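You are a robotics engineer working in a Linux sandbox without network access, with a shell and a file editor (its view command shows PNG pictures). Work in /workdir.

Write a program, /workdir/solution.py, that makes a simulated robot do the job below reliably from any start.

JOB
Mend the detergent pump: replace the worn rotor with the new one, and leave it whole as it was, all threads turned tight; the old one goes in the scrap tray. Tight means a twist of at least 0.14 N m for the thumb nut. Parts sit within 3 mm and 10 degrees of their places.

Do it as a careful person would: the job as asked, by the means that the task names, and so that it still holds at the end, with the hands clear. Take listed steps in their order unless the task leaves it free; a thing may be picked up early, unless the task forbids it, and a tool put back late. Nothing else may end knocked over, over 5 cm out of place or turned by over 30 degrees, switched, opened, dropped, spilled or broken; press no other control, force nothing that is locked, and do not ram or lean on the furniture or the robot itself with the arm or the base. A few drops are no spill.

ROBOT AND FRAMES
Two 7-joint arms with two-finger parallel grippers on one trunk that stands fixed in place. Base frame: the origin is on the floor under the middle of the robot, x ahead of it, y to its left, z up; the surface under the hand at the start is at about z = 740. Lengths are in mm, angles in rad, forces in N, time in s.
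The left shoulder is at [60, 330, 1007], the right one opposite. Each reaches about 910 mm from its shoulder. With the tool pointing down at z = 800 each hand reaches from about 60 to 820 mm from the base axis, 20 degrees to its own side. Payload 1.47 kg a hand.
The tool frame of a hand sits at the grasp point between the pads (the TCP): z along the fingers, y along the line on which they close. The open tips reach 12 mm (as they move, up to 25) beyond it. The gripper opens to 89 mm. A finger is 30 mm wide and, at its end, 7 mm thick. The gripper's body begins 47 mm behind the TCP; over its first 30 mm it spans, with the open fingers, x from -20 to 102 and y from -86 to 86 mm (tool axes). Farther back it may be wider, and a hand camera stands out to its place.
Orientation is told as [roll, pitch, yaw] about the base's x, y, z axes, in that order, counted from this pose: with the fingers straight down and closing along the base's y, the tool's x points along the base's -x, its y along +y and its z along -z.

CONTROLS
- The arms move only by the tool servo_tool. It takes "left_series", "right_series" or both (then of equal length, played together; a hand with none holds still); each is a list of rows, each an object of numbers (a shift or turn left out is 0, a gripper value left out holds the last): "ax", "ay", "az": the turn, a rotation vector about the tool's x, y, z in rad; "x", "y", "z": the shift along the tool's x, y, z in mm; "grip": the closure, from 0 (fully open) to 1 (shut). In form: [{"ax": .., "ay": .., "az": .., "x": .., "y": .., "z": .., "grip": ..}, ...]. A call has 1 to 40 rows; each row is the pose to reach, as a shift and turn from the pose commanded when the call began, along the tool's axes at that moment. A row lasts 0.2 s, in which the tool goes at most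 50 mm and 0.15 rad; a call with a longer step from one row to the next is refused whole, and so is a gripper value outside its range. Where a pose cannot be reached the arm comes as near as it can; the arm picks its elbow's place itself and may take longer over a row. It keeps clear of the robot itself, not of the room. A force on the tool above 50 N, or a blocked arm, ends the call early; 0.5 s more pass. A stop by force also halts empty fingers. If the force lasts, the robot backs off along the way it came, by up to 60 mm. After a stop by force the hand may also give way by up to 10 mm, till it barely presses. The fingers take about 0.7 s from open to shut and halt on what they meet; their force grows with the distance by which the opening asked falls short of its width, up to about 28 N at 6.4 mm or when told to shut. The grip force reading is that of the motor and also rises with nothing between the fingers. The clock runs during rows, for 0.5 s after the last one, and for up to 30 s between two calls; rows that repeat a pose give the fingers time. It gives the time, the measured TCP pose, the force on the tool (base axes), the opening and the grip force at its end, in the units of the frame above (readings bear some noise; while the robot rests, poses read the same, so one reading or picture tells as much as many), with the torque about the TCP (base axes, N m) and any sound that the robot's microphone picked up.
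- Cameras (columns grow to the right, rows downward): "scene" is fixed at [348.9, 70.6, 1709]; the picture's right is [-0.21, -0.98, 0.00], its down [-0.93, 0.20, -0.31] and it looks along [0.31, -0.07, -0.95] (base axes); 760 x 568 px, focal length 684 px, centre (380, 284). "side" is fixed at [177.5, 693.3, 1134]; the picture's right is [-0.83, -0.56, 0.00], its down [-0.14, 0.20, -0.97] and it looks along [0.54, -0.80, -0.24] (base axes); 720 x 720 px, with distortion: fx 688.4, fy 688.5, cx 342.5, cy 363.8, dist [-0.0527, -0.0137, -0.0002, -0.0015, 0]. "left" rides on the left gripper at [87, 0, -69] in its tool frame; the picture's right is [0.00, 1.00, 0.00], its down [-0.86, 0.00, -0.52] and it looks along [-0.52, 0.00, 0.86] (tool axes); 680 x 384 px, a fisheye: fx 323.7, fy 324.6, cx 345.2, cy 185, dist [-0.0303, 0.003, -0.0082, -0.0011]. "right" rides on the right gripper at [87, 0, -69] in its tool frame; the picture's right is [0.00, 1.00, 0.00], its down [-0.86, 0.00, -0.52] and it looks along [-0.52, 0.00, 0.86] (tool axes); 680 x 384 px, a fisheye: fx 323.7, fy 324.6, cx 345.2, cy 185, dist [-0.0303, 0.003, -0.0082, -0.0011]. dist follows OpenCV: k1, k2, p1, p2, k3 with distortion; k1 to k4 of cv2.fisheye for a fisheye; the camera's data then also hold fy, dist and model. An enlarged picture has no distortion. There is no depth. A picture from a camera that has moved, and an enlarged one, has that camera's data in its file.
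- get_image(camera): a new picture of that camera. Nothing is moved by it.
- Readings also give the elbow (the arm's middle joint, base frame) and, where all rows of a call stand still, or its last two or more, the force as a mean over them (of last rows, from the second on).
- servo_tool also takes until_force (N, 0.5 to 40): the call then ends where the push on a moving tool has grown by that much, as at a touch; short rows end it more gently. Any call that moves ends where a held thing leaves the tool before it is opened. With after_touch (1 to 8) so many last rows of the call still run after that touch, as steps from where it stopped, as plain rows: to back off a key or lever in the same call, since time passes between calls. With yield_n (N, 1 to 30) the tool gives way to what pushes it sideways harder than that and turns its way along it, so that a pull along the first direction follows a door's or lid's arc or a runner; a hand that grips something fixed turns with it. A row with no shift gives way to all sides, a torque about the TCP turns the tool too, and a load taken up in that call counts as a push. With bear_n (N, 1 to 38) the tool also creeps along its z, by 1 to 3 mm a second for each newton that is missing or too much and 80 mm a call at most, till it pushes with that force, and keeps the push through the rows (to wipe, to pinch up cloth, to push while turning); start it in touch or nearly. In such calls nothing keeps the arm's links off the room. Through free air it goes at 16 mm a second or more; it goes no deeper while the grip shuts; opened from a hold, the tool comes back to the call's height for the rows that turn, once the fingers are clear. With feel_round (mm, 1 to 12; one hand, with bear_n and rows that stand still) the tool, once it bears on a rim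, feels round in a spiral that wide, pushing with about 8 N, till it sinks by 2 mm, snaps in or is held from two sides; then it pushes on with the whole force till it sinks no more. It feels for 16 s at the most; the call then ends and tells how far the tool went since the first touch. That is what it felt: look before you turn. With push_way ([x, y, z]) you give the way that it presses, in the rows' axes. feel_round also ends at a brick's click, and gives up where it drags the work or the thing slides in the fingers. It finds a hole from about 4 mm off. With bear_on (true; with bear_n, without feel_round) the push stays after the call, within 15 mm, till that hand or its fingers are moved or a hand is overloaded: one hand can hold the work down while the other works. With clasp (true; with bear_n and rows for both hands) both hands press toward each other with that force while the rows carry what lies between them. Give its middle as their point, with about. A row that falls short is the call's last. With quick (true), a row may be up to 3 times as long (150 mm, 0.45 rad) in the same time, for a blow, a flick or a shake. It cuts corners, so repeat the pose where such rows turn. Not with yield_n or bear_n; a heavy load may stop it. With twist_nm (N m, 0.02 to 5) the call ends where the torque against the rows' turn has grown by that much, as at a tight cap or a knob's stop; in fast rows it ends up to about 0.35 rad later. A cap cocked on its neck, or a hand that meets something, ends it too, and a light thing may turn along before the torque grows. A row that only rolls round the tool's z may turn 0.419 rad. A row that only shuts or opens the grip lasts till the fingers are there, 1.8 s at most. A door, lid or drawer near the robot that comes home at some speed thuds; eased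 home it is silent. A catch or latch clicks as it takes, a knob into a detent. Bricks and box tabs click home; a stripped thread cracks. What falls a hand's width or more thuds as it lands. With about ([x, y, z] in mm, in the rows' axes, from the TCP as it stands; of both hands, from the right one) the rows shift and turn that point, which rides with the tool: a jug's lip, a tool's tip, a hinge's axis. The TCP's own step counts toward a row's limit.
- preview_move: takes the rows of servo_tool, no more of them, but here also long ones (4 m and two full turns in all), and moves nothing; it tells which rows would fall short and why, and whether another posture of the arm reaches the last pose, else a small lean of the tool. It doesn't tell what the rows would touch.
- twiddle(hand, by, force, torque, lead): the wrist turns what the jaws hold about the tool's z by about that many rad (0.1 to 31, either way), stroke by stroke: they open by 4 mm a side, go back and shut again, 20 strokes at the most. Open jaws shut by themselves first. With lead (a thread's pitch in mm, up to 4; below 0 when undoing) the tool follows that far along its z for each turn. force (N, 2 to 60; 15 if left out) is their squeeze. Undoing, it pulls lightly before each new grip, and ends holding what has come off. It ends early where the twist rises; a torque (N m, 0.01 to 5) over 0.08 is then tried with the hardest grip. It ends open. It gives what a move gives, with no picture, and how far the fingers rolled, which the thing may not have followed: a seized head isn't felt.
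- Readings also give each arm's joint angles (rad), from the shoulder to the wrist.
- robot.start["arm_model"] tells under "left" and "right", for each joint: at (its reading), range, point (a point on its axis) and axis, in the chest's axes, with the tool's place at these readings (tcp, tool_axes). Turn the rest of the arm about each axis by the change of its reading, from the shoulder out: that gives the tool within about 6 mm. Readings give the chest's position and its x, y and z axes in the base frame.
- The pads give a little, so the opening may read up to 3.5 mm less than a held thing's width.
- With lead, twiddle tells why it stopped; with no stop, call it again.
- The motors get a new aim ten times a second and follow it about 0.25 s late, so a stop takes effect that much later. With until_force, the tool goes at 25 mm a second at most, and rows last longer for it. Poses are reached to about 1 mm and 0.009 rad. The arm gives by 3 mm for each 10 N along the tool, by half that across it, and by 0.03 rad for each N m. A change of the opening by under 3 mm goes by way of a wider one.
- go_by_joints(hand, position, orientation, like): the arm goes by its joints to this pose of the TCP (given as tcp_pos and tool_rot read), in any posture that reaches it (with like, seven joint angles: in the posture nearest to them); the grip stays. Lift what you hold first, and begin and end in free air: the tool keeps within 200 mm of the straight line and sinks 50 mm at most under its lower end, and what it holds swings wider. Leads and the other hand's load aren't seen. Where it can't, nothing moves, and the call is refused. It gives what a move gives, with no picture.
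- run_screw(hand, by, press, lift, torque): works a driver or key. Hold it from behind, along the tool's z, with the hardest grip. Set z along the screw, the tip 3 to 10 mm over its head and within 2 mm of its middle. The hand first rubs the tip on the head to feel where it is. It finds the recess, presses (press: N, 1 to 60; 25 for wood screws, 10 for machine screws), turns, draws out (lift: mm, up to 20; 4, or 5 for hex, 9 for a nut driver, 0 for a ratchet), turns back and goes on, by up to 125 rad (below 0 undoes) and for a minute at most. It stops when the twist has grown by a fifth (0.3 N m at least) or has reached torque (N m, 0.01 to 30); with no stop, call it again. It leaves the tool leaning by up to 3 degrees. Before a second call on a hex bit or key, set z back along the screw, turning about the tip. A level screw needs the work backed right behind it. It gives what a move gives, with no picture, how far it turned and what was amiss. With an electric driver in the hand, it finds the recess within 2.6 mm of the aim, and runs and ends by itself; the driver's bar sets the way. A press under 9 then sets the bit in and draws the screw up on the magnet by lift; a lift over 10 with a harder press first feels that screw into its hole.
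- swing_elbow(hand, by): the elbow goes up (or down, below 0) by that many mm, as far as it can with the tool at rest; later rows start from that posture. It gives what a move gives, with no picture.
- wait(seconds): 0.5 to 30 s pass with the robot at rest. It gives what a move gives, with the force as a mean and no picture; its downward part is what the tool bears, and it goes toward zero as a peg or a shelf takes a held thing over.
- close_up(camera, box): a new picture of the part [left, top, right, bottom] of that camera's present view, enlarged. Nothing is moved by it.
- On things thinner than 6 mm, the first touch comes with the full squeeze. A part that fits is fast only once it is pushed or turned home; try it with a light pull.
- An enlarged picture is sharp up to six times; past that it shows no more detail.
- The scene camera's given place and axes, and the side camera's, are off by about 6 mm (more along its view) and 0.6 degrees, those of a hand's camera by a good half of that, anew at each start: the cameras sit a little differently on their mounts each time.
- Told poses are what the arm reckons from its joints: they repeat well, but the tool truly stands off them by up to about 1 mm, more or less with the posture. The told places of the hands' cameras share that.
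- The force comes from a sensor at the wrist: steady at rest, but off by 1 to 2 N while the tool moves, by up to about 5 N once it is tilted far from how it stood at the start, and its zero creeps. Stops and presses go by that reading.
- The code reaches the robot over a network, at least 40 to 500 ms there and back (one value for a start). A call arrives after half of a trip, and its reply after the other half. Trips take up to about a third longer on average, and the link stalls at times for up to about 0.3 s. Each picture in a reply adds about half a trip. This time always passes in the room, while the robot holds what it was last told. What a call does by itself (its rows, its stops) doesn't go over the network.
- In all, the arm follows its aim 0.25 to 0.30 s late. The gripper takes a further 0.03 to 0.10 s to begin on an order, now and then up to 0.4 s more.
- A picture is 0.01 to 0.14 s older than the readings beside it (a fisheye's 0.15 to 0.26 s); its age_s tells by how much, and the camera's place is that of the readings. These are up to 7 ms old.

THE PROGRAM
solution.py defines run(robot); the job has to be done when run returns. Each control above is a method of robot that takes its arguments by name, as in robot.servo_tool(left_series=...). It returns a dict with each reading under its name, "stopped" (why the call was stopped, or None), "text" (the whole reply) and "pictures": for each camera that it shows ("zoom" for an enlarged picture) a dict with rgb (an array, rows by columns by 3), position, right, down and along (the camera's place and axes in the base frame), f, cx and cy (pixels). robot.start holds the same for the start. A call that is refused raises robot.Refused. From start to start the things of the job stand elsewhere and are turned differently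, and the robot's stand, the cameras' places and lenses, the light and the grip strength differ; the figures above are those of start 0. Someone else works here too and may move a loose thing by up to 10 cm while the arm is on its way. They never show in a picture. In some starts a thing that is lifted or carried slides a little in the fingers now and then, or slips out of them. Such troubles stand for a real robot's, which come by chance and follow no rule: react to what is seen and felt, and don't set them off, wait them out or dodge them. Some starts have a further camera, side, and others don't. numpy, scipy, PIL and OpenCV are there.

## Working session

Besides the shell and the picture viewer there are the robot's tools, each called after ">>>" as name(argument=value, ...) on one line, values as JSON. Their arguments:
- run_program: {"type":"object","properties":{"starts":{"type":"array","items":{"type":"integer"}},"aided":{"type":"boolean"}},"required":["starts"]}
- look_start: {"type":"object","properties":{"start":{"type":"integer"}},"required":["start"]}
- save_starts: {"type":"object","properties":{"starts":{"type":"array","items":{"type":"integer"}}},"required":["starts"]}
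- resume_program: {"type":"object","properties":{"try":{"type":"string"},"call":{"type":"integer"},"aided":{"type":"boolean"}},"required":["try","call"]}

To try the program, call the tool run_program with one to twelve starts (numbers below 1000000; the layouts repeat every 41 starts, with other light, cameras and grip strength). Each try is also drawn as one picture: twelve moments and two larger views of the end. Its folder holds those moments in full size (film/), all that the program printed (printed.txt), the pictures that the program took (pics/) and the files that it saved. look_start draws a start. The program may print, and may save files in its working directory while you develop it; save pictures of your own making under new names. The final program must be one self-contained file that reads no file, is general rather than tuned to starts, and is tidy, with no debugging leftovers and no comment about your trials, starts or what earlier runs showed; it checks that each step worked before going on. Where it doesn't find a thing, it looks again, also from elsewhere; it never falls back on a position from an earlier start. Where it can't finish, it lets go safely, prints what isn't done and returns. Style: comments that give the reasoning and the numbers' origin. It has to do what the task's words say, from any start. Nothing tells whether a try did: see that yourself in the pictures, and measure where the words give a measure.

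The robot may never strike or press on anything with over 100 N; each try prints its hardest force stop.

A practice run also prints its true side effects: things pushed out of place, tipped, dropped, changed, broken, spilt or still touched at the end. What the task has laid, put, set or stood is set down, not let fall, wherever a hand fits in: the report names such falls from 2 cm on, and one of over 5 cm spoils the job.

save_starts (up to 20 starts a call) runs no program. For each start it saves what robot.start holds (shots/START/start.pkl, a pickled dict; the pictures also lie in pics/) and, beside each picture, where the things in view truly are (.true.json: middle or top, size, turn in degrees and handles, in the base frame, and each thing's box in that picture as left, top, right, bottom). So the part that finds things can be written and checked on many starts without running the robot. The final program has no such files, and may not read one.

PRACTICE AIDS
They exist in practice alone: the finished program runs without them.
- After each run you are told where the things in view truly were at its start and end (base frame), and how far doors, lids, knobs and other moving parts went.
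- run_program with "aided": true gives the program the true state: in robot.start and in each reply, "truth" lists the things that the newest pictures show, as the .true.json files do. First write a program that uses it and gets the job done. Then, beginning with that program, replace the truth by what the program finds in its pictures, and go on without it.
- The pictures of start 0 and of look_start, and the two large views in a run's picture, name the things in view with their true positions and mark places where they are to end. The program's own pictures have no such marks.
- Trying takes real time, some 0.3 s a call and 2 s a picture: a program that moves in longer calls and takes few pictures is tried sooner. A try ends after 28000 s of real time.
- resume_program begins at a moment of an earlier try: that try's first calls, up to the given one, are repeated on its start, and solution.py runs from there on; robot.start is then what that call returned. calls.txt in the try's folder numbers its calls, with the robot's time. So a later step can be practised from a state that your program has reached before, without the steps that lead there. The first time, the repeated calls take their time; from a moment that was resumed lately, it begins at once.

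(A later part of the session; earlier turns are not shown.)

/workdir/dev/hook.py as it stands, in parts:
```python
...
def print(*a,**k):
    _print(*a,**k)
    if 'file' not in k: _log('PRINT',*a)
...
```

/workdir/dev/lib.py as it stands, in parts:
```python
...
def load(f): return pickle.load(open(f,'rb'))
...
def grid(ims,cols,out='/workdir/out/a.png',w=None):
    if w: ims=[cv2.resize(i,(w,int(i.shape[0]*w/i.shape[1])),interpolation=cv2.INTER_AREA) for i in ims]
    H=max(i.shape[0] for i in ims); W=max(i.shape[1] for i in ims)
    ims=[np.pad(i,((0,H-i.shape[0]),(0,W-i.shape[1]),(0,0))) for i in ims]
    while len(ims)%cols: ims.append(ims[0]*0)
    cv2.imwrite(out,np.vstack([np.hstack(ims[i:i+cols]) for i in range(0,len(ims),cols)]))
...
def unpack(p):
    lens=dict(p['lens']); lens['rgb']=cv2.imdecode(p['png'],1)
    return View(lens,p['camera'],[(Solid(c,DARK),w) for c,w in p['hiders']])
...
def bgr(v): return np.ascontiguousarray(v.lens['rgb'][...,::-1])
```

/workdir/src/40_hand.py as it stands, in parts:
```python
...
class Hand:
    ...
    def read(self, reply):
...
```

```bash
cd /workdir && cat src/70_job.py; cat dev/hook.py
```

```text
# ---------------------------------------------------------------- the job

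TRIES = 7
# The nuts must take 0.14 N m. The wrist reads a twist to about 0.05 N m, and the fingers slip round
# the nut at about 0.45 N m, so the aim lies between.
TIGHT = 0.21


class Job(Bench):

    def persist(self, step, *arguments):
        """Does a step, again and again if need be; each try begins with empty hands in free air."""
        for attempt in range(TRIES):
            try:
                if attempt:
                    self.free_hands()
                return step(*arguments)
            except Mishap as mishap:
                print(f"{mishap}; trying again")
        raise Stuck("too many tries failed")

    def free_hands(self):
        for hand in self.hands:
            if hand.parked:
                continue
            if hand.load:
                hand.feel([0, 0, 20], 12, step=2.5)
                self.set_down(hand, [hand])
            else:
                if 5 < hand.opening < 34:
                    hand.grip(hand.opening + 9)
                hand.rise(max(self.level + 130 - hand.aim[2, 3], 5))

    def on_pump(self, x, height):
        return self.pump @ pose([x, 0, height])

    def survey(self):
        self.measure_pump()
        for part, x, height in (*zip(self.nuts, STUDS, [NUT_SEAT] * 2), (self.cover, 0, COVER_SEAT), (self.worn, 0, ROTOR_SEAT)):
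            part.at(self.on_pump(x, height), self.on_pump(x, height))

    def find_loose(self):
        """The job isn't begun before the new rotor and the tray are known to be there."""
        for part in (self.new, self.tray):
            if not part.seen:
                self.hunt(part)

    # ------------------------------------------------------------ threads

    def at_nut(self, hand, nut, yaw=None):
        return self.upright(hand, carry(nut.where, [0, 0, nut.tips + finger_reach(nut.width)]), yaw)

    def reach_nut(self, hand, nut, way):
        """Brings the open fingers round a nut on its stud, and measures how high it sits."""
        yaw = hand.heading(nut.where[:3, 3]) + PI + way * 2.2
        self.travel(hand, above(self.at_nut(hand, nut, yaw), 24), 32)
        self.measure_nut(hand, nut)
        if hand.feel(self.at_nut(hand, nut)[:3, 3] - hand.aim[:3, 3], 5, step=2):
            raise Mishap("the fingers met something on their way to the nut")

    def measure_nut(self, hand, nut):
        """How high over the table a nut's foot is on its stud, by a picture."""
        view = hand.look(nut.middle(), 24)
        stud = nut.seat[:2, 3]
        tried = [fit([view], NUT[:1], pose([*stud, self.level + height]), [0.15, 0.15, 3, 0, 0, 0])
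                 for height in np.arange(NUT_SEAT, NUT_FREE + 1, 2)]
        where, quality = max(tried, key=lambda found: found[1])
        if quality < 0.6:
            nut.lose(nut.where)
            raise Mishap("the nut is not on its stud")
        nut.where = pose([*stud, where[2, 3]], yaw_of(self.pump))
        return where[2, 3] - self.level

    def regrip(self, hand, nut, way):
        """Opens, winds the wrist back for a stroke that way (1 tightens), and shuts on the nut.

        The fingers open only 4 mm a side, as they pass close by the cover's knob.
        """
        hand.roll(hand.sign * hand.wrist - way * WRIST_STOP, first=[{"grip": 1 - 30 / FULLY_OPEN}])
        hand.through([self.at_nut(hand, nut, yaw_of(hand.aim @ DOWN))])
        hand.grip(0)
        if abs(hand.opening - nut.width) > 2.5:
            raise Mishap("the fingers missed the nut")

    def turn(self, hand, nut, by, **options):
        """Turns the gripped nut, and keeps count of its height on the thread."""
        before = hand.wrist
        stopped = hand.roll(by, **options)
        nut.where = above(nut.where, hand.sign * (hand.wrist - before) / (2 * PI) * PITCH)
        nut.where[2, 3] = np.clip(nut.where[2, 3], self.level + NUT_SEAT, self.level + NUT_FREE)
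        return stopped

    def undo(self, hand, nut):
        """Unscrews a nut till a light pull lifts it; ends holding it over its stud."""
        self.reach_nut(hand, nut, -1)
        for _ in range(14):
            self.regrip(hand, nut, -1)
            if self.turn(hand, nut, -2 * WRIST_STOP):
                raise Mishap("the hand was stopped while undoing the nut")
            if nut.where[2, 3] > self.level + NUT_FREE - 1.2:
                hand.held = inverse(hand.tool) @ nut.where
                if not hand.feel([0, 0, 4], 5):
                    break
        else:
            raise Mishap("the nut doesn't come off")
        hand.held[:3, :3] = DOWN[:3, :3]
        hand.load = nut
        self.lift_off(hand, 10)

    def tighten(self, nut):
        if nut.seat is None:
            self.fit_nut(nut)
        hand = self.use(self.worker)
        self.reach_nut(hand, nut, 1)
        zero = hand.moment[2]
        for stroke in range(20):
            if not stroke or hand.sign * hand.wrist < 1 - WRIST_STOP:
                self.regrip(hand, nut, 1)
            if self.turn(hand, nut, hand.sign * hand.wrist + WRIST_STOP, twist_nm=0.12) and self.snug(hand, nut, zero):
                break
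        else:
            raise Mishap("the nut doesn't get tight")
        hand.grip(30)
        hand.rise(24)
        if self.measure_nut(hand, nut) > NUT_SEAT + 1.5:
            raise Mishap("the nut is tight before it is down on the cover")

    def snug(self, hand, nut, zero):
        """Turns on in short steps while the nut resists; whether it got tight before the wrist ran out.

        Once down, it gains about 0.07 N m in each step. The twist is read as a step ends, since the
        stiff wrist soon unwinds at rest, and two steps running must show it.
        """
        twists = []
        while hand.sign * hand.wrist > -WRIST_STOP - 0.1:
            self.turn(hand, nut, 0.08)
            twists.append(hand.moment[2] - zero)
            if len(twists) > 1 and min(twists[-2:]) >= TIGHT:
                return True
            if len(twists) > 2 and max(twists[-3:]) < 0.06:
                break
        return False

    # ------------------------------------------------------------ taking apart

    def take_off(self, part):
        """Has a part off the pump and on the table."""
        hand = self.use(self.worker)
        if part.seat is None:
            return self.fetch(part, hand)
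        if part.round:
            self.undo(hand, part)
        else:
            self.pick(hand, part, True)
            self.lift_off(hand, STUD_TOP - COVER_SEAT + 3)
        self.set_down(hand, [hand])

    def drop_pose(self, hand):
        """The tool's pose that stands the held rotor in the tray; pitched outward if the tray is far."""
        middle = carry(self.tray.where, [0, 0, TRAY_FLOOR])
        toward = unit(np.r_[hand.shoulder[:2] - middle[:2], 0])
        for pitch in (0, 0.2, 0.35, 0.5, 0.62):
            turns = [PI] if pitch else sorted(np.linspace(0.8, 2 * PI - 0.8, 7), key=lambda turn: abs(turn - hand.turn()))
            for nearer in (0, 12):
                for turn in turns:
                    tool = self.standing(hand, middle + nearer * toward, turn, pitch)
                    corners = carry(inverse(self.tray.where) @ tool @ hand.held, self.worn.corners)
                    fits = (abs(corners[:, :2]) < np.array(TRAY_INSIDE) - 7).all()
                    if fits and hand.reaches(tool) and self.overlap(hand, [above(tool, 4)], 28, 3)[0] <= 0.5:
                        return tool
        return None

    def in_tray(self, part):
        return (abs(carry(inverse(self.tray.where), part.middle())) < [*TRAY_INSIDE, 26]).all()

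    def scrap(self):
        """Has the worn rotor in the tray."""
        worn, hand = self.worn, self.use(self.worker)
        for part in (self.tray, worn):
            if not part.seen:
                self.hunt(part)
        if self.in_tray(worn):
            return
        self.take(worn, hand)
        if worn.seat is not None:
            # The shaft is square, so the new rotor must go on turned just as this one was.
            self.shaft = pose(worn.seat[:3, 3], yaw_of(worn.where))
            self.lift_off(hand, SHAFT_TOP - ROTOR_SEAT + 3)
        if self.drop_pose(hand) is None:
            self.set_down(hand, self.hands)
            hand = self.helper
            self.take(worn, hand)
        for look in (True, False):
            tool = self.drop_pose(hand)
            if tool is None:
                self.tray.seen = False
                raise Mishap("the tray is out of reach")
            if look:
                self.travel(hand, above(tool, 34))
                self.spot(hand, self.tray, 25)
                self.check_hold(hand)
        hand.move(above(tool, 34))
        if hand.feel([0, 0, -28], 5, step=3):
            self.tray.seen = False
            raise Mishap("the hand met something on its way into the tray")
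        self.lower(hand, tool)
        worn.where = above(worn.where, TRAY_FLOOR)
        hand.rise(35)
        self.spot(hand, self.tray, 8)
        self.spot(hand, worn, 12)
        if not self.in_tray(worn):
            raise Mishap("the worn rotor is not in the tray")

    # ------------------------------------------------------------ putting together

    def put_on(self, part, seat, rim):
        """Takes a part and sets it on its seat; rim is how far over that it must find its hole."""
        hand = self.worker
        self.take(part, hand)
        self.travel(hand, self.holding_at(hand, above(seat, rim + 10)))
        for _ in range(3):
            if not self.check_hold(hand) or tilt_of(hand.held @ DOWN) > 0.2 or abs(hand.held[0, 3]) > 7:
                raise Mishap(f"the {part.name} has slid too far in the fingers")
            hand.move(self.holding_at(hand, above(seat, rim + 3)))
            hand.feel([0, 0, -rim - 7], 4)
            if self.short_of(hand, seat) > 2.5:
                hand.send([{}] * 3, bear_n=6, feel_round=4)
            if self.short_of(hand, seat) < 2.5:
                self.let_go(hand, seat)
                return None if part.round else self.check_seat(hand, part)
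            hand.feel([0, 0, rim + 10 - self.short_of(hand, seat)], 14, step=2)
        raise Mishap(f"the {part.name} doesn't go on")

    def check_seat(self, hand, part):
        """Makes sure by a picture that a part sits as the task asks: within 3 mm and 10 degrees."""
        view = hand.look(part.middle(), part.radius + 10)
        where, quality = fit([view], part.shape_anywhere, part.seat, [0.5, 0.5, 0, 0, 0, 0.03])
        # A part that sits 3 mm too high meets less than 0.6 of these edges.
        if quality < 0.6 or gap(where[:3, 3], part.seat[:3, 3]) > 3 or abs(yaw_of(inverse(part.seat) @ where)) > 0.17:
            part.lose(part.where)
            raise Mishap(f"the {part.name} is not seated")

    def short_of(self, hand, seat):
        return (hand.tool @ hand.held)[2, 3] - seat[2, 3]

    def fit_rotor(self):
        self.put_on(self.new, self.shaft, SHAFT_TOP - ROTOR_SEAT)

    def fit_cover(self):
        self.put_on(self.cover, self.on_pump(0, COVER_SEAT), STUD_TOP - COVER_SEAT)

    def fit_nut(self, nut):
        self.put_on(nut, self.on_pump(STUDS[self.nuts.index(nut)], NUT_FREE), STUD_TOP - NUT_FREE)

    def withdraw(self):
        for hand in self.hands:
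            self.park(hand)

    def steps(self):
        return [("measure the pump", self.survey),
                ("find the new rotor and the tray", self.find_loose),
                ("take off the first nut", self.take_off, self.nuts[0]),
                ("take off the second nut", self.take_off, self.nuts[1]),
                ("take off the cover", self.take_off, self.cover),
                ("put the worn rotor in the scrap tray", self.scrap),
                ("fit the new rotor", self.fit_rotor),
                ("fit the cover", self.fit_cover),
                ("fit and tighten the first nut", self.tighten, self.nuts[0]),
                ("fit and tighten the second nut", self.tighten, self.nuts[1]),
                ("draw the hands back", self.withdraw)]


def run(robot):
    job = Job(robot)
    steps = job.steps()
    try:
        while steps:
            job.persist(*steps[0][1:])
            steps.pop(0)
        print("The pump is mended.")
    except (Stuck, robot.Refused) as why:
        print(f"Stopped, as {why}. Not done: " + "; ".join(step[0] for step in steps) + ".")
        try:
            job.persist(job.free_hands)
            job.withdraw()
        except (Mishap, Stuck, robot.Refused) as why:
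            print(f"The hands could not be cleared, as {why}.")


# ======== development hooks
import pickle as _pk, sys as _sys, traceback as _tb
np.set_printoptions(suppress=True,precision=2,linewidth=170)
_S=dict(t=0,n=0,calls=0,truth=[],job=None)
_logf=open('log.txt','w')
def _log(*a): print('%6.1f c%d'%(_S['t'],_S['calls']),*a,file=_logf,flush=True)
_print=print
def print(*a,**k):
    _print(*a,**k)
    if 'file' not in k: _log('PRINT',*a)
def _yt(w): return '%s y%.1f t%.1f'%(w[:3,3].round(1),np.degrees(yaw_of(w)),np.degrees(tilt_of(w)))
def _tr(name,near):
    ts=[t for t in _S['truth'] if 'centre' in t and t['name']=={'cover':'pump cover'}.get(name,name)]
    if not ts: return ''
    t=min(ts,key=lambda t:gap(t['centre'],near)); return '| T %s z%s y%s t%s'%(t['centre'][:2],t['foot_top_z'][0],t['yaw'],t['tilt'])
class _Robot:
    def __init__(s,r): s.r=r; s.start=r.start; s.Refused=r.Refused
    def __getattr__(s,k):
        f=getattr(s.r,k)
        def g(**kw):
            if k=='servo_tool' and _S.get('drop') is not None and len(kw)==1:
                key=list(kw)[0]; rows=kw[key]
                if len(rows)>5 and 'grip' not in rows[0]:
                    i=min(int(_S['drop']*len(rows)),len(rows)-1); _S['drop']=None
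                    wd=s.w[key[:-7]]; rows=[dict(r) for r in rows]
                    for r in rows[i:i+2]: r['grip']=1-(wd+8)/88.8
                    rows[min(i+2,len(rows)-1)]['grip']=1
                    if i+2>=len(rows): rows[-1]['grip']=1-(wd+8)/88.8
                    _log('DROP at row',i,'of',len(rows)); f(**{key:rows}); _S['calls']+=1
                    kw={key:[{'grip':1}]}
            rep=f(**kw)
            if 'left_gripper_width' in rep: s.w={h:rep[h+'_gripper_width'] for h in ('left','right')}
            _S['calls']+=1; _S['t']=rep.get('t',_S['t'])
            if rep.get('truth'): _S['truth']=rep['truth']
            if k=='servo_tool':
                side='left' if 'left_series' in kw else 'right'; o={a:b for a,b in kw.items() if 'series' not in a}
                ex=[l for l in rep['text'].split('\n') if not l.startswith(('right_','chest','t:','left_','left joints','right joints','stopped'))]
                _log('   .',side[0],len(kw[side+'_series']),o or '',rep[side+'_tcp_pos'],'j',np.round(rep[side+'_joint angles'],2),'w',rep[side+'_gripper_width'],'F',rep[side+'_force'],'M',rep[side+'_moment'],(rep['stopped'] or '')[:160],' '.join(ex)[:200])
            if k=='go_by_joints': _log('GO',kw['hand'],rep[kw['hand']+'_joint angles'])
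            return rep
        return g
def _pack(view):
    lens={k2:(v if k2!='rgb' else None) for k2,v in view.lens.items()}
    return dict(lens=lens,png=cv2.imencode('.png',view.lens['rgb'])[1],camera=view.camera,hiders=[(s.corners,w2) for s,w2 in view.hiders],truth=_S['truth'])
_fit=fit
def fit(views,shape,guess,spread,*a,**k):
    w,q=_fit(views,shape,guess,spread,*a,**k); view=views[0]
    if len(views)>1: return w,q
    if _S.get('view') is not view:
        _S['view']=view; _S['n']+=1
        _pk.dump(dict(_pack(view),guess=guess,by=_sys._getframe(1).f_code.co_name),open('v%03d.pkl'%_S['n'],'wb'))
    _log('  fit v%03d'%_S['n'],_sys._getframe(1).f_code.co_name,'q%.2f'%q,_yt(w),'moved',(w[:3,3]-guess[:3,3]))
    return w,q
def _wrap(cls,name,after):
    f=getattr(cls,name)
    def g(s,*a,**k):
        r=f(s,*a,**k); after(s,r,*a,**k); return r
    setattr(cls,name,g)
_wrap(Bench,'spot',lambda s,r,h,p,span:_log('SPOT',p.name,_yt(p.where),_tr(p.name,p.where[:3,3])))
_wrap(Bench,'hunt',lambda s,r,p:_log('HUNT',p.name,_yt(p.where),_tr(p.name,p.where[:3,3])))
_wrap(Bench,'check_hold',lambda s,r,h:_log('HOLD',h.load.name,_yt(DOWN@h.held),'at',_yt(h.tool@h.held),_tr(h.load.name,h.tool[:3,3])))
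_wrap(Bench,'measure_pump',lambda s,r:_log('PUMP',_yt(s.pump),_tr('cover',s.pump[:3,3]),'mount',s.worker.mount[:3,3],'leaflet',s.leaflet is not None and _yt(s.leaflet)))
_wrap(Job,'measure_nut',lambda s,r,h,n:_log('NUT %.2f'%r,_tr(n.name,n.where[:3,3])))
_persist=Job.persist
def _p(s,step,*a):
    _log('STEP',step.__name__,[getattr(x,'name',x) for x in a]); _S['job']=s
    return _persist(s,step,*a)
Job.persist=_p
_run=run
def run(robot):
    try: _run(_Robot(robot))
    except Exception: _log(_tb.format_exc()); raise
    _print('t',_S['t'],'views',_S['n'])
_snug=Job.snug
def _s(s,h,n,z):
    tw=[]; f=h.read
    def rd(rep): f(rep); tw.append((round(h.moment[2]-z,2),h.opening))
    h.read=rd
    try: r=_snug(s,h,n,z)
    finally: del h.read
    _log('SNUG',r,'zero',z,'j7',h.wrist,' '.join('%.2f/%.1f'%t for t in tw)); return r
Job.snug=_s
_Mi=Mishap.__init__
def _mi(s,*a):
    _Mi(s,*a); _log('MISHAP',*a,[(t['name'],t['centre'],t['yaw'],t['tilt']) for t in _S['truth'] if 'centre' in t and t['name']!='leaflet'])
Mishap.__init__=_mi
_around=Bench.around
def _a(s,*a,**k):
    r=_around(s,*a,**k)
    if _sys._getframe(1).f_code.co_name=='examine':
        _S['n']+=1; _pk.dump(dict(views=[_pack(v) for v in r],args=a[1:],level=s.level,pump=s.pump),open('e%03d.pkl'%_S['n'],'wb'))
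    return r
Bench.around=_a
_wrap(Bench,'examine',lambda s,r,p,pl:_log('EXAM e%03d'%_S['n'],p.name,pl,r is not None and _yt(r),r is not None and _tr(p.name,r[:3,3])))
_plan=Bench.pick
def _pk2(s,h,p,st):
    pl=s.plan_grip(h,p,st)
    _log('PICK',h.side,p.name,'straight' if st else 'any','fallen' if p.fallen else '',_yt(p.where),pl and (h.stance(pl[1]),pl[2],'slant %.2f'%slant_of(inverse(pl[1])@p.where)))
    return _plan(s,h,p,st)
Bench.pick=_pk2
```

```bash
cd /workdir && grep -v '   \. ' runs/019_start17/log.txt | cut -c1-260 | sed -n 20,95p; echo; awk '$1>245 && $1<262' runs/019_start17/log.txt | cut -c1-260; echo; awk '$1>808 && $1<870' runs/019_start17/log.txt | cut -c1-330
```

```text
  55.2 c26 NUT 63.04 | T [570.0, 258.0] z802.0 y-90.0 t0
 144.5 c60   fit v008 check_hold q0.96 [454.9 260.3 760.2] y-127.0 t0.3 moved [-0.66 -0.21  0.06]
 144.5 c60 HOLD thumb nut [ -0.5  -0.1 -28.4] y-0.0 t0.2 at [454.9 260.3 760.2] y-127.0 t0.3 | T [455.0, 260.0] z760.0 y-143.0 t1
 153.1 c64 STEP take_off ['thumb nut']
 161.4 c67   fit v009 measure_nut q0.99 [570.3 161.8 801.1] y0.0 t0.0 moved [ 0.   -0.03 -0.61]
 161.4 c67   fit v009 measure_nut q0.99 [570.3 161.8 801.1] y0.0 t0.0 moved [-0.   -0.03 -2.6 ]
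 161.4 c67   fit v009 measure_nut q0.27 [570.3 161.8 807. ] y0.0 t0.0 moved [ 0.   -0.03  1.29]
 161.4 c67   fit v009 measure_nut q0.26 [570.3 161.8 807.1] y0.0 t0.0 moved [-0.02 -0.01 -0.65]
 161.4 c67 NUT 61.39 | T [570.0, 162.0] z802.0 y-90.0 t0
 259.7 c103 MISHAP the thumb nut slipped out of the fingers [('new rotor', [570.0, 352.0, 753.0], -44.0, 0), ('pump cover', [570.0, 210.0, 809.0], -90.0, 0), ('thumb nut', [456.0, 260.0, 748.0], -143.0, 0), ('thumb nut', [458.0, 211.0, 750.0], -150.0, 90), ('w
 259.7 c103 PRINT the thumb nut slipped out of the fingers; trying again
 270.1 c106 GO left [-0.703, -0.618, 0.145, 2.517, 0.093, 1.237, 1.014]
 297.4 c123 EXAM e011 thumb nut [459.14 209.98 739.7 ] False False
 343.8 c147 EXAM e014 thumb nut [546.52 210.68 739.7 ] False False
 364.9 c149 GO left [-0.23, -0.625, -0.244, 2.513, -0.148, 1.246, -2.105]
 408.7 c173 EXAM e017 thumb nut [724.21  31.26 739.7 ] False False
 455.6 c197 EXAM e020 thumb nut [722.34 -51.08 739.7 ] False False
 490.2 c215 EXAM e022 thumb nut [660.  191.  739.7] False False
 547.2 c237 EXAM e024 thumb nut [590.98 148.6  739.7 ] False False
 607.1 c261 EXAM e027 thumb nut [604.24 244.86 739.7 ] False False
 665.1 c285 EXAM e030 thumb nut [661.97 259.53 739.7 ] False False
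 685.4 c290 GO left [-0.398, -0.613, -0.101, 2.517, -0.066, 1.234, 2.004]
 718.9 c301 GO right [-0.613, -0.613, 0.075, 2.519, 0.044, 1.234, 1.902]
 745.2 c317 EXAM e032 thumb nut [587.01 304.91 739.7 ] False False
 762.6 c319 GO left [-0.361, -0.614, -0.133, 2.515, -0.082, 1.237, 2.32]
 773.1 c322 MISHAP the thumb nut was not found [('new rotor', [570.0, 352.0, 753.0], -44.0, 0), ('pump cover', [570.0, 210.0, 809.0], -90.0, 0), ('thumb nut', [456.0, 260.0, 748.0], -143.0, 0), ('thumb nut', [458.0, 211.0, 750.0], -150.0, 90), ('worn rotor', [
 773.1 c322 PRINT the thumb nut was not found; trying again
 781.3 c325 GO right [-0.396, -0.616, -0.103, 2.52, -0.065, 1.234, -1.878]
 809.0 c342 EXAM e034 thumb nut [459.23 210.07 739.7 ] [462.2 203.9 751.2] y32.2 t90.7 | T [458.0, 211.0] z736.0 y-150.0 t90
 809.0 c342 HUNT thumb nut [462.2 203.9 751.2] y32.2 t90.7 | T [458.0, 211.0] z736.0 y-150.0 t90
 809.0 c342 PICK left thumb nut any fallen [462.2 203.9 751.2] y32.2 t90.7 (array([450.58, 222.21, 769.3 ,   5.55,  -0.25,  -0.16]), 45.2, 'slant 1.28')
 831.4 c349   fit v035 check_hold q0.94 [455.  180.3 760.6] y159.7 t8.2 moved [-0.12  0.01 -0.25]
 831.4 c349 HOLD thumb nut [ 15.7   0.  -23.8] y0.0 t73.2 at [455.  180.3 760.6] y159.7 t8.2 | T [456.0, 180.0] z759.0 y47.0 t8
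 840.2 c353 STEP take_off ['cover']
 840.2 c353 PICK left cover straight  [569.8 209.8 797.7] y-89.4 t0.0 (array([569.76, 209.83, 829.6 ,   1.81,   0.  ,   0.  ]), 46, 'slant -0.00')
 844.1 c354 MISHAP the left arm was stopped: the arm fell short [('new rotor', [570.0, 352.0, 753.0], -44.0, 0), ('pump cover', [570.0, 210.0, 809.0], -90.0, 0), ('thumb nut', [456.0, 260.0, 748.0], -143.0, 0), ('thumb nut', [455.0, 181.0, 748.0], 47.0, 0), ('
 844.1 c354 PRINT the left arm was stopped: the arm fell short; trying again
 845.6 c355 MISHAP the left arm was stopped: the arm fell short [('new rotor', [570.0, 352.0, 753.0], -44.0, 0), ('pump cover', [570.0, 210.0, 809.0], -90.0, 0), ('thumb nut', [456.0, 260.0, 748.0], -143.0, 0), ('thumb nut', [455.0, 181.0, 748.0], 47.0, 0), ('
 845.6 c355 PRINT the left arm was stopped: the arm fell short; trying again
 858.2 c358 GO left [-1.724, -1.059, 0.836, 2.457, 0.703, 1.559, -1.681]
 858.2 c358 PICK left cover straight  [569.8 209.8 797.7] y-89.4 t0.0 (array([569.76, 209.83, 829.6 ,   1.81,   0.  ,   0.  ]), 46, 'slant -0.00')
 876.3 c365   fit v036 check_hold q0.88 [343.2 212.3 760.7] y-84.9 t0.4 moved [-0.04  0.75 -0.07]
 876.3 c365 HOLD cover [ -0.   -0.  -32.2] y-179.7 t0.2 at [343.2 212.3 760.7] y-84.9 t0.4 | T [344.0, 212.0] z761.0 y-86.0 t0
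 885.5 c369 STEP scrap []
 891.1 c371 GO left [-0.833, -0.634, 0.253, 2.519, 0.159, 1.244, -1.251]
 891.1 c371 PICK left worn rotor straight  [569.8 209.8 785.7] y-89.4 t0.0 (array([569.76, 209.83, 824.8 ,   1.81,   0.  ,   0.  ]), 32, 'slant -0.00')
 894.8 c373   fit v037 spot q0.92 [570.  210.5 785.7] y-89.5 t0.0 moved [ 0.22 -0.38  0.  ]
 894.8 c373 SPOT worn rotor [570.  210.5 785.7] y-89.5 t0.0 | T [570.0, 210.0] z786.0 y-90.0 t0
 908.8 c379   fit v038 spot q0.65 [680.4   2.7 739.7] y127.6 t0.0 moved [-0.07 -0.21  0.  ]
 908.8 c379 SPOT scrap tray [680.4   2.7 739.7] y127.6 t0.0 | T [681.0, 3.0] z740.0 y-53.0 t0
 908.8 c380   fit v039 check_hold q0.90 [678.8   0.2 777.4] y-118.0 t0.5 moved [ 0.19 -0.38  0.19]
 908.8 c380 HOLD worn rotor [ -0.   -0.3 -38.6] y179.5 t0.3 at [678.8   0.2 777.4] y-118.0 t0.5 | T [678.0, 0.0] z777.0 y-118.0 t1
 925.3 c388   fit v040 spot q0.71 [681.1   3.6 739.7] y127.6 t0.0 moved [0.7  0.81 0.  ]
 925.3 c388 SPOT scrap tray [681.1   3.6 739.7] y127.6 t0.0 | T [681.0, 3.0] z740.0 y-53.0 t0
 925.3 c389   fit v041 spot q0.95 [680.2   3.3 743.7] y-117.3 t0.0 moved [0.09 0.31 0.  ]
 925.3 c389 SPOT worn rotor [680.2   3.3 743.7] y-117.3 t0.0 | T [680.0, 3.0] z744.0 y-118.0 t0
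 925.3 c389 STEP fit_rotor []
 925.3 c389 PICK left new rotor straight  [569.9 349.7 739.7] y136.2 t0.0 (array([569.92, 349.66, 778.8 ,   2.34,   0.  ,   0.  ]), 40, 'slant -0.00')
 931.0 c391   fit v042 spot q0.99 [569.4 352.  739.7] y137.1 t0.0 moved [ 0.51 -0.61  0.  ]
 931.0 c391 SPOT new rotor [569.4 352.  739.7] y137.1 t0.0 | T [570.0, 352.0] z740.0 y-44.0 t0
 936.2 c394   fit v043 spot q0.93 [569.7 352.  739.7] y137.1 t0.0 moved [ 0.28 -0.01  0.  ]
 936.2 c394 SPOT new rotor [569.7 352.  739.7] y137.1 t0.0 | T [570.0, 352.0] z740.0 y-44.0 t0
 942.4 c397   fit v044 check_hold q0.92 [569.5 209.6 810.2] y90.4 t0.1 moved [0.06 0.29 0.36]
 942.4 c397 HOLD new rotor [  0.2  -0.1 -38.9] y-0.5 t0.2 at [569.5 209.6 810.2] y90.4 t0.1 | T [569.0, 209.0] z811.0 y-90.0 t0
 954.0 c402   fit v045 check_seat q0.96 [570.3 209.7 785.7] y-89.4 t0.0 moved [ 0.5  -0.09  0.  ]
 954.0 c402 STEP fit_cover []
 954.0 c402 PICK left cover straight  [343.9 211.7 739.7] y-85.4 t0.0 (array([343.86, 211.68, 771.6 ,   2.05,   0.  ,   0.  ]), 54, 'slant -0.00')
 957.8 c404   fit v046 spot q0.89 [343.7 211.6 739.7] y-85.4 t0.0 moved [-0.18 -0.05  0.  ]
 957.8 c404 SPOT cover [343.7 211.6 739.7] y-85.4 t0.0 | T [344.0, 211.0] z740.0 y-86.0 t0
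 963.2 c407   fit v047 spot q0.72 [343.8 211.6 739.7] y-85.4 t0.0 moved [ 0.12 -0.05  0.  ]
 963.2 c407 SPOT cover [343.8 211.6 739.7] y-85.4 t0.0 | T [344.0, 211.0] z740.0 y-86.0 t0
 969.9 c410   fit v048 check_hold q0.84 [570.3 209.9 824.8] y-89.4 t0.5 moved [0.01 0.11 0.06]
 969.9 c410 HOLD cover [  0.8  -0.  -31.8] y179.6 t0.3 at [570.3 209.9 824.8] y-89.4 t0.5 | T [570.0, 209.0] z825.0 y-90.0 t0
 981.8 c415   fit v049 check_seat q0.71 [569.6 209.9 797.7] y-89.5 t0.0 moved [-0.12  0.1   0.  ]
 981.8 c415 STEP tighten ['thumb nut']
 981.8 c415 PICK left thumb nut straight  [456.3 259.8 739.7] y-127.0 t0.0 (array([456.3 , 259.8 , 767.54,   2.28,   0.  ,   0.  ]), 45.2, 'slant -0.00')

 246.4 c99    . l 1  [570.3, 162.3, 834.3] j [ 0.66  0.41 -0.38  1.93  0.2   0.83 -2.33] w 21.8 F [0.3, -0.5, -0.4] M [0.08, 0.05, 0.01]  
 250.2 c100    . l 14  [570.0, 162.3, 834.6] j [ 1.36  0.91 -1.29  1.88  0.97  1.16  2.79] w 21.8 F [0.1, -0.6, -0.2] M [0.01, 0.04, 0.0]  
 252.1 c101    . l 4 {'until_force': 5} [569.8, 162.2, 838.0] j [ 1.36  0.91 -1.3   1.87  0.96  1.17  2.8 ] w 21.8 F [0.1, -0.5, -0.6] M [0.07, 0.02, 0.0]  
 254.1 c102    . l 5 {'until_force': 14} [570.6, 162.1, 848.1] j [ 1.37  0.89 -1.31  1.87  0.95  1.18  2.81] w 21.8 F [0.1, -0.6, -1.0] M [0.09, 0.02, 0.0]  
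 259.7 c103    . l 23  [456.1, 179.0, 795.3] j [ 1.5   0.37 -1.12  2.39  0.56  0.66  0.7 ] w 0.0 F [-0.2, -0.6, -0.4] M [0.07, -0.01, 0.0] stopped in row 23 (left hand): the held thing left the tool; the commanded pose is now the measured one 
 259.7 c103 MISHAP the thumb nut slipped out of the fingers [('new rotor', [570.0, 352.0, 753.0], -44.0, 0), ('pump cover', [570.0, 210.0, 809.0], -90.0, 0), ('thumb nut', [456.0, 260.0, 748.0], -143.0, 0), ('thumb nut', [458.0, 211.0, 750.0], -150.0, 90), ('w
 259.7 c103 PRINT the thumb nut slipped out of the fingers; trying again
 261.9 c104    . l 5  [456.1, 178.8, 870.2] j [ 1.98  0.21 -1.64  2.35  0.28  0.82  0.9 ] w 0.0 F [0.3, -0.5, -0.4] M [0.07, 0.04, 0.0]  

 809.0 c341    . l 6  [457.0, 211.7, 864.2] j [ 0.17 -0.03  0.12  2.4   0.    0.77  2.24] w 69.8 F [-0.5, -0.8, -0.8] M [0.11, -0.08, 0.0]  
 809.0 c342 EXAM e034 thumb nut [459.23 210.07 739.7 ] [462.2 203.9 751.2] y32.2 t90.7 | T [458.0, 211.0] z736.0 y-150.0 t90
 809.0 c342 HUNT thumb nut [462.2 203.9 751.2] y32.2 t90.7 | T [458.0, 211.0] z736.0 y-150.0 t90
 809.0 c342 PICK left thumb nut any fallen [462.2 203.9 751.2] y32.2 t90.7 (array([450.58, 222.21, 769.3 ,   5.55,  -0.25,  -0.16]), 45.2, 'slant 1.28')
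 815.2 c343    . l 6  [450.8, 222.4, 819.3] j [ 0.18 -0.03  0.05  2.62  0.58  0.39  1.85] w 44.9 F [-0.1, -0.6, -0.9] M [0.04, -0.04, 0.02]  
 817.1 c344    . l 4  [450.0, 222.6, 794.8] j [0.19 0.05 0.06 2.62 0.68 0.32 1.76] w 44.9 F [-0.3, -0.6, -0.7] M [0.05, -0.06, 0.02]  
 820.4 c345    . l 11 {'until_force': 5} [450.7, 222.5, 770.0] j [0.18 0.14 0.1  2.6  0.82 0.26 1.63] w 44.9 F [-0.2, -0.6, -1.0] M [0.04, -0.05, 0.03]  
 822.3 c346    . l 1  [450.9, 222.6, 769.3] j [0.18 0.14 0.1  2.6  0.84 0.25 1.61] w 20.3 F [-0.5, -0.6, -0.7] M [0.06, -0.1, 0.04]  
 823.7 c347    . l 2 {'until_force': 14} [450.6, 222.1, 773.0] j [0.18 0.13 0.1  2.61 0.82 0.26 1.63] w 20.3 F [-0.2, -0.5, -0.7] M [0.04, -0.04, 0.02]  
 831.4 c348    . l 27  [441.0, 185.4, 784.9] j [-0.12  0.96  0.43  2.8  -0.04 -1.66 -0.42] w 20.3 F [-0.3, -0.8, -0.8] M [0.02, -0.11, 0.11]  
 831.4 c349   fit v035 check_hold q0.94 [455.  180.3 760.6] y159.7 t8.2 moved [-0.12  0.01 -0.25]
 831.4 c349 HOLD thumb nut [ 15.7   0.  -23.8] y0.0 t73.2 at [455.  180.3 760.6] y159.7 t8.2 | T [456.0, 180.0] z759.0 y47.0 t8
 834.1 c350    . l 4  [441.0, 185.8, 770.7] j [-0.37  1.14  0.62  2.77 -0.11 -1.65 -0.7 ] w 20.3 F [-0.3, -0.7, -0.6] M [0.02, -0.08, 0.11]  
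 836.9 c351    . l 14 {'until_force': 3} [441.0, 185.9, 765.2] j [-0.41  1.19  0.64  2.76 -0.13 -1.66 -0.76] w 20.3 F [0.5, -1.2, 0.4] M [0.0, -0.09, 0.09] stopped in row 9 (left hand): the force on the tool changed by as much as was asked; the commanded pose now lies on the row's line, as far along as the tool got 
 838.4 c352    . l 1  [440.9, 185.9, 765.2] j [-0.41  1.19  0.64  2.76 -0.13 -1.65 -0.76] w 33.5 F [0.0, -0.8, -0.5] M [0.03, -0.07, 0.11]  
 840.2 c353    . l 4  [417.0, 194.8, 776.9] j [-0.77  1.48  0.84  2.86 -0.21 -1.65 -1.24] w 33.5 F [-0.4, -1.0, -0.5] M [0.04, -0.1, 0.13]  
 840.2 c353 STEP take_off ['cover']
 840.2 c353 PICK left cover straight  [569.8 209.8 797.7] y-89.4 t0.0 (array([569.76, 209.83, 829.6 ,   1.81,   0.  ,   0.  ]), 46, 'slant -0.00')
 844.1 c354    . l 17  [530.2, 207.1, 851.4] j [-0.68  1.4   1.7   1.96  1.55 -1.44 -3.07] w 46.4 F [0.0, -0.4, -0.2] M [0.03, 0.0, 0.02]  left hand out of reach, approached as far as the arm can: row 12 (row 12: joint 7 at its end (1 is at the shoulder); short by 4.0 mm and 0.052 rad)
 844.1 c354 MISHAP the left arm was stopped: the arm fell short [('new rotor', [570.0, 352.0, 753.0], -44.0, 0), ('pump cover', [570.0, 210.0, 809.0], -90.0, 0), ('thumb nut', [456.0, 260.0, 748.0], -143.0, 0), ('thumb nut', [455.0, 181.0, 748.0], 47.0, 0), ('worn rotor', [570.0, 210.0, 799.0], -90.0, 0), ('scrap tray', [681.0, 
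 844.1 c354 PRINT the left arm was stopped: the arm fell short; trying again
 845.6 c355    . l 4  [530.1, 208.6, 858.8] j [-0.69  1.31  1.67  1.95  1.61 -1.39 -3.06] w 46.4 F [-0.3, -0.9, -0.7] M [0.12, -0.06, 0.05]  left hand out of reach, approached as far as the arm can: row 2 (row 2: joint 7 at its end (1 is at the shoulder); short by 7.0 mm and 0.0 rad)
 845.6 c355 MISHAP the left arm was stopped: the arm fell short [('new rotor', [570.0, 352.0, 753.0], -44.0, 0), ('pump cover', [570.0, 210.0, 809.0], -90.0, 0), ('thumb nut', [456.0, 260.0, 748.0], -143.0, 0), ('thumb nut', [455.0, 181.0, 748.0], 47.0, 0), ('worn rotor', [570.0, 210.0, 799.0], -90.0, 0), ('scrap tray', [681.0, 
 845.6 c355 PRINT the left arm was stopped: the arm fell short; trying again
 848.3 c356    . l 4  [529.8, 207.8, 869.9] j [-0.68  1.33  1.71  1.94  1.61 -1.44 -3.06] w 46.4 F [-0.4, -0.4, -0.8] M [0.03, -0.09, 0.02]  
 852.8 c357    . l 13  [319.5, 480.3, 989.2] j [-1.7   1.11  2.06  2.19  2.22 -1.66 -2.95] w 46.4 F [-0.6, -0.4, -1.0] M [0.05, -0.09, 0.01]  
 858.2 c358 GO left [-1.724, -1.059, 0.836, 2.457, 0.703, 1.559, -1.681]
 858.2 c358 PICK left cover straight  [569.8 209.8 797.7] y-89.4 t0.0 (array([569.76, 209.83, 829.6 ,   1.81,   0.  ,   0.  ]), 46, 'slant -0.00')
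 862.2 c359    . l 14  [569.8, 209.5, 874.0] j [-1.77 -0.98  1.66  1.89  1.02  1.32 -1.98] w 46.4 F [-0.2, -0.5, -0.7] M [0.06, -0.02, 0.0]  
 864.0 c360    . l 4  [569.6, 210.5, 849.5] j [-1.79 -1.    1.71  1.91  1.06  1.28 -2.  ] w 46.4 F [-0.2, -0.5, -0.7] M [0.06, -0.03, 0.01]  
 866.6 c361    . l 8 {'until_force': 5} [570.2, 210.6, 829.5] j [-1.8  -1.02  1.75  1.92  1.09  1.24 -2.01] w 46.4 F [-0.3, -0.3, -0.6] M [0.03, -0.04, 0.0]  
 868.8 c362    . l 1  [570.2, 210.6, 829.8] j [-1.8  -1.02  1.75  1.92  1.09  1.24 -2.01] w 30.0 F [-0.4, -0.3, -0.5] M [0.05, -0.04, 0.01]  
```

```bash
cd /workdir && ls runs/019_start17 | head -100 | tr '\n' ' '; cat dev/lib.py; cat dev/t16.py
```

```text
calls.txt e010.pkl e011.pkl e012.pkl e013.pkl e014.pkl e015.pkl e016.pkl e017.pkl e018.pkl e019.pkl e020.pkl e021.pkl e022.pkl e023.pkl e024.pkl e025.pkl e026.pkl e027.pkl e028.pkl e029.pkl e030.pkl e031.pkl e032.pkl e033.pkl e034.pkl film film.png log.txt pics printed.txt solution.py v001.pkl v002.pkl v003.pkl v004.pkl v005.pkl v006.pkl v007.pkl v008.pkl v009.pkl v035.pkl v036.pkl v037.pkl v038.pkl v039.pkl v040.pkl v041.pkl v042.pkl v043.pkl v044.pkl v045.pkl v046.pkl v047.pkl v048.pkl v049.pkl v050.pkl v051.pkl v052.pkl v053.pkl v054.pkl v055.pkl v056.pkl v057.pkl v058.pkl v059.pkl v060.pkl v061.pkl v062.pkl import glob,pickle,os,sys
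for f in sorted(glob.glob('/workdir/src/*.py')): exec(compile(open(f).read(),f,'exec'))
np.set_printoptions(suppress=True,precision=2,linewidth=150)
def load(f): return pickle.load(open(f,'rb'))
def tr(p,name):
    return [t for t in p['truth'] if t['name']==name and 'centre' in t]
def overlay(view,shape,where,up=1,match=0.5):
    im=np.ascontiguousarray(view.lens['rgb'][...,::-1]); im=cv2.resize(im,None,fx=up,fy=up,interpolation=cv2.INTER_CUBIC)
    e=Edges(view,shape,where)
    if not len(e.points): return im
    e.match(match); m=e.misfit(where)
    for p,c,d in zip(e.pixels,e.clear,m):
        cv2.circle(im,tuple(int((v*up-0.5)*16) for v in p),16,(0,255,0) if c and abs(d)<0.15 else (0,255,255) if c else (0,0,255),-1,cv2.LINE_AA,4)
    return im
def grid(ims,cols,out='/workdir/out/a.png',w=None):
    if w: ims=[cv2.resize(i,(w,int(i.shape[0]*w/i.shape[1])),interpolation=cv2.INTER_AREA) for i in ims]
    H=max(i.shape[0] for i in ims); W=max(i.shape[1] for i in ims)
    ims=[np.pad(i,((0,H-i.shape[0]),(0,W-i.shape[1]),(0,0))) for i in ims]
    while len(ims)%cols: ims.append(ims[0]*0)
    cv2.imwrite(out,np.vstack([np.hstack(ims[i:i+cols]) for i in range(0,len(ims),cols)]))
from scipy.spatial import cKDTree
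def tune(mk,D,free,items,spread,rounds=6,reach=(2,1.5,1,0.6,0.5,0.4),prior=3.0):
    """items: list of dict(view, where, hiders). Adjusts dims in D."""
    for it in range(rounds):
        rc=reach[min(it,len(reach)-1)]
        S=mk(D); SS=[mk({**D,k:D[k]+0.1}) for k in free]
        H=np.eye(len(free))/prior**2*0.01; g=np.zeros(len(free)); tot=[]
        for I in items:
            v=I['view']; hid=I.get('hiders',()); sp=np.array(I.get('spread',spread),float)
            w,q=fit([v],S,I['where'],sp,reach=rc); I['where']=w; I['q']=q
            e=Edges(v,S,w); wt0=e.match(rc); r=e.misfit(w); ok=e.clear
            def mis(S2,w2):
                e2=Edges(v,S2,w2,spacing=0.5)
                key=lambda px,n,t:np.c_[px,n*30,t*30]
                d,j=cKDTree(key(e2.pixels,e2.outward,e2.tints)).query(key(e.pixels,e.outward,e.tints))
                out=((e.found-e2.pixels[j])*e2.outward[j]).sum(1)/e.scale
                return out
            r0=mis(S,w); J=np.stack([np.clip((mis(S2,w)-r0)/0.1,-2,2) for S2 in SS],1)
            P=np.stack([(e.misfit(w@nudge(np.eye(6)[i]*sp[i]*1e-2))-r)/1e-2 for i in range(6) if sp[i]>0],1)
            wt=wt0/np.sqrt(1+((r)/max(0.35*rc,0.12))**2)
            J*=wt[:,None]; P*=wt[:,None]; rr=r*wt
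            A=P@np.linalg.solve(P.T@P+np.eye(P.shape[1])*0.06,P.T)
            J2=J-A@J; H+=J.T@J2; g+=J2.T@rr; tot+=list(r[ok])
        st=-np.linalg.solve(H,g)
        for k,s in zip(free,st): D[k]=round(float(D[k]+np.clip(s,-1.5,1.5)),2)
        print(it,'mad %.3f'%np.median(np.abs(tot)),'q %.2f'%np.mean([I['q'] for I in items]),{k:D[k] for k in free},flush=True)
    return D

def tool_of(p):
    T=np.eye(4); T[:3,:3]=p['R']; T[:3,3]=p['tcp']; return T
_a=np.arctan2(0.517,0.856); M0=np.eye(4); M0[:3,:3]=np.array([[0,1,0],[-np.cos(_a),0,-np.sin(_a)],[-np.sin(_a),0,np.cos(_a)]]).T; M0[:3,3]=[86.5,0,-68.6]
def vload(f):
    p=load(f); lens=dict(p['lens']); lens['rgb']=cv2.imdecode(p['png'],1)
    v=View(lens,p['camera'],[(Solid(c,DARK),w) for c,w in p['hiders']]); v.p=p
    return v
import re
def saved(pattern,kind):
    """(view, name, log line) for fits by that function; name from the next SPOT/HOLD/HUNT/MISHAP line"""
    for d in sorted(glob.glob('/workdir/runs/'+pattern)):
        L=[l for l in open(d+'/log.txt') if '   . ' not in l]; seen=set()
        for i,l in enumerate(L):
            m=re.search(r'fit (v\d+) (\S+) q(\S+)',l)
            if m and m[2]==kind and m[1] not in seen:
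                seen.add(m[1]); nxt=next((x for x in L[i+1:] if ' fit v' not in x),'')
                name=next((n for n in ('new rotor','worn rotor','scrap tray','cover','thumb nut') if n in nxt[:60]),None)
                yield d.split('/')[-1]+'/'+m[1],name,float(m[3]),nxt
def unpack(p):
    lens=dict(p['lens']); lens['rgb']=cv2.imdecode(p['png'],1)
    return View(lens,p['camera'],[(Solid(c,DARK),w) for c,w in p['hiders']])
def part_of(name):
    return {'thumb nut':make_nut,'cover':make_cover,'worn rotor':lambda:make_rotor("worn rotor", OCHRE, "brown"),'new rotor':lambda:make_rotor("new rotor", GREEN, "green")}[name]()
def bgr(v): return np.ascontiguousarray(v.lens['rgb'][...,::-1])
exec(open('/workdir/dev/lib.py').read())
import time
only=sys.argv[1] if len(sys.argv)>1 else ''
class H: calibrated=True; shoulder=np.zeros(3); load=None
class B(Bench):
    def __init__(s,d,part):
        s.level,s.pump,s.leaflet,s.hands,s.parts,s.d=d['level'],pose(d['pump'][:3,3],yaw_of(d['pump'])%PI-PI),None,[H()],[part],d
        s.cover=part if part.name=='cover' else None
        for n,w,seen in d['parts']:
            if seen and n!='scrap tray': p=part_of(n); p.at(w); s.parts.append(p)
    def use(s,h): return h
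    def around(s,h,pt,dist,look=()):
        if look: s.off.append(round(gap(pt,s.d['true']['centre'])))
        return [unpack(p) for p in s.d['near' if look else 'wide']]
for f in sorted(glob.glob('runs/018_*/fell*.pkl')):
    d=load(f)
    if only not in d['name']+f: continue
    part=part_of(d['name']); b=B(d,part); b.off=[]; c=np.array(d['true']['centre'],float); t0=time.time()
    w=b.examine(part,np.r_[c[:2]+[20,-15],d['level']])
    print(f[9:-4],d['name'],'T z%.0f t%d'%(c[2]-740,d['true']['tilt']),'%.0fs'%(time.time()-t0),b.off,w is not None and 'd%.1f t%.0f h%.1f'%(np.linalg.norm(part.middle(w)-c),np.degrees(tilt_of(w)),b.hover(part,w)),flush=True)
```

```bash
cd /workdir && cat > dev/t17.py <<'EOF'
exec(open('/workdir/dev/lib.py').read())
R='runs/019_start17/'
ims=[]
for n in (10,11,33,34):
    d=load(R+'e%03d.pkl'%n); print(n,d['args'])
    ims+=[bgr(unpack(p)) for p in d['views']]
grid(ims,4,w=420)
EOF
python dev/t17.py
```

```text
10 (array([459.14, 209.98, 739.7 ]), 170)
11 (array([458.59, 211.79, 748.57]), 115, (array([458.59, 211.79, 748.57]), np.float64(25.6)))
33 (array([459.23, 210.07, 739.7 ]), 170)
34 (array([456.78, 211.89, 748.62]), 115, (array([456.78, 211.89, 748.62]), np.float64(25.6)))
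```

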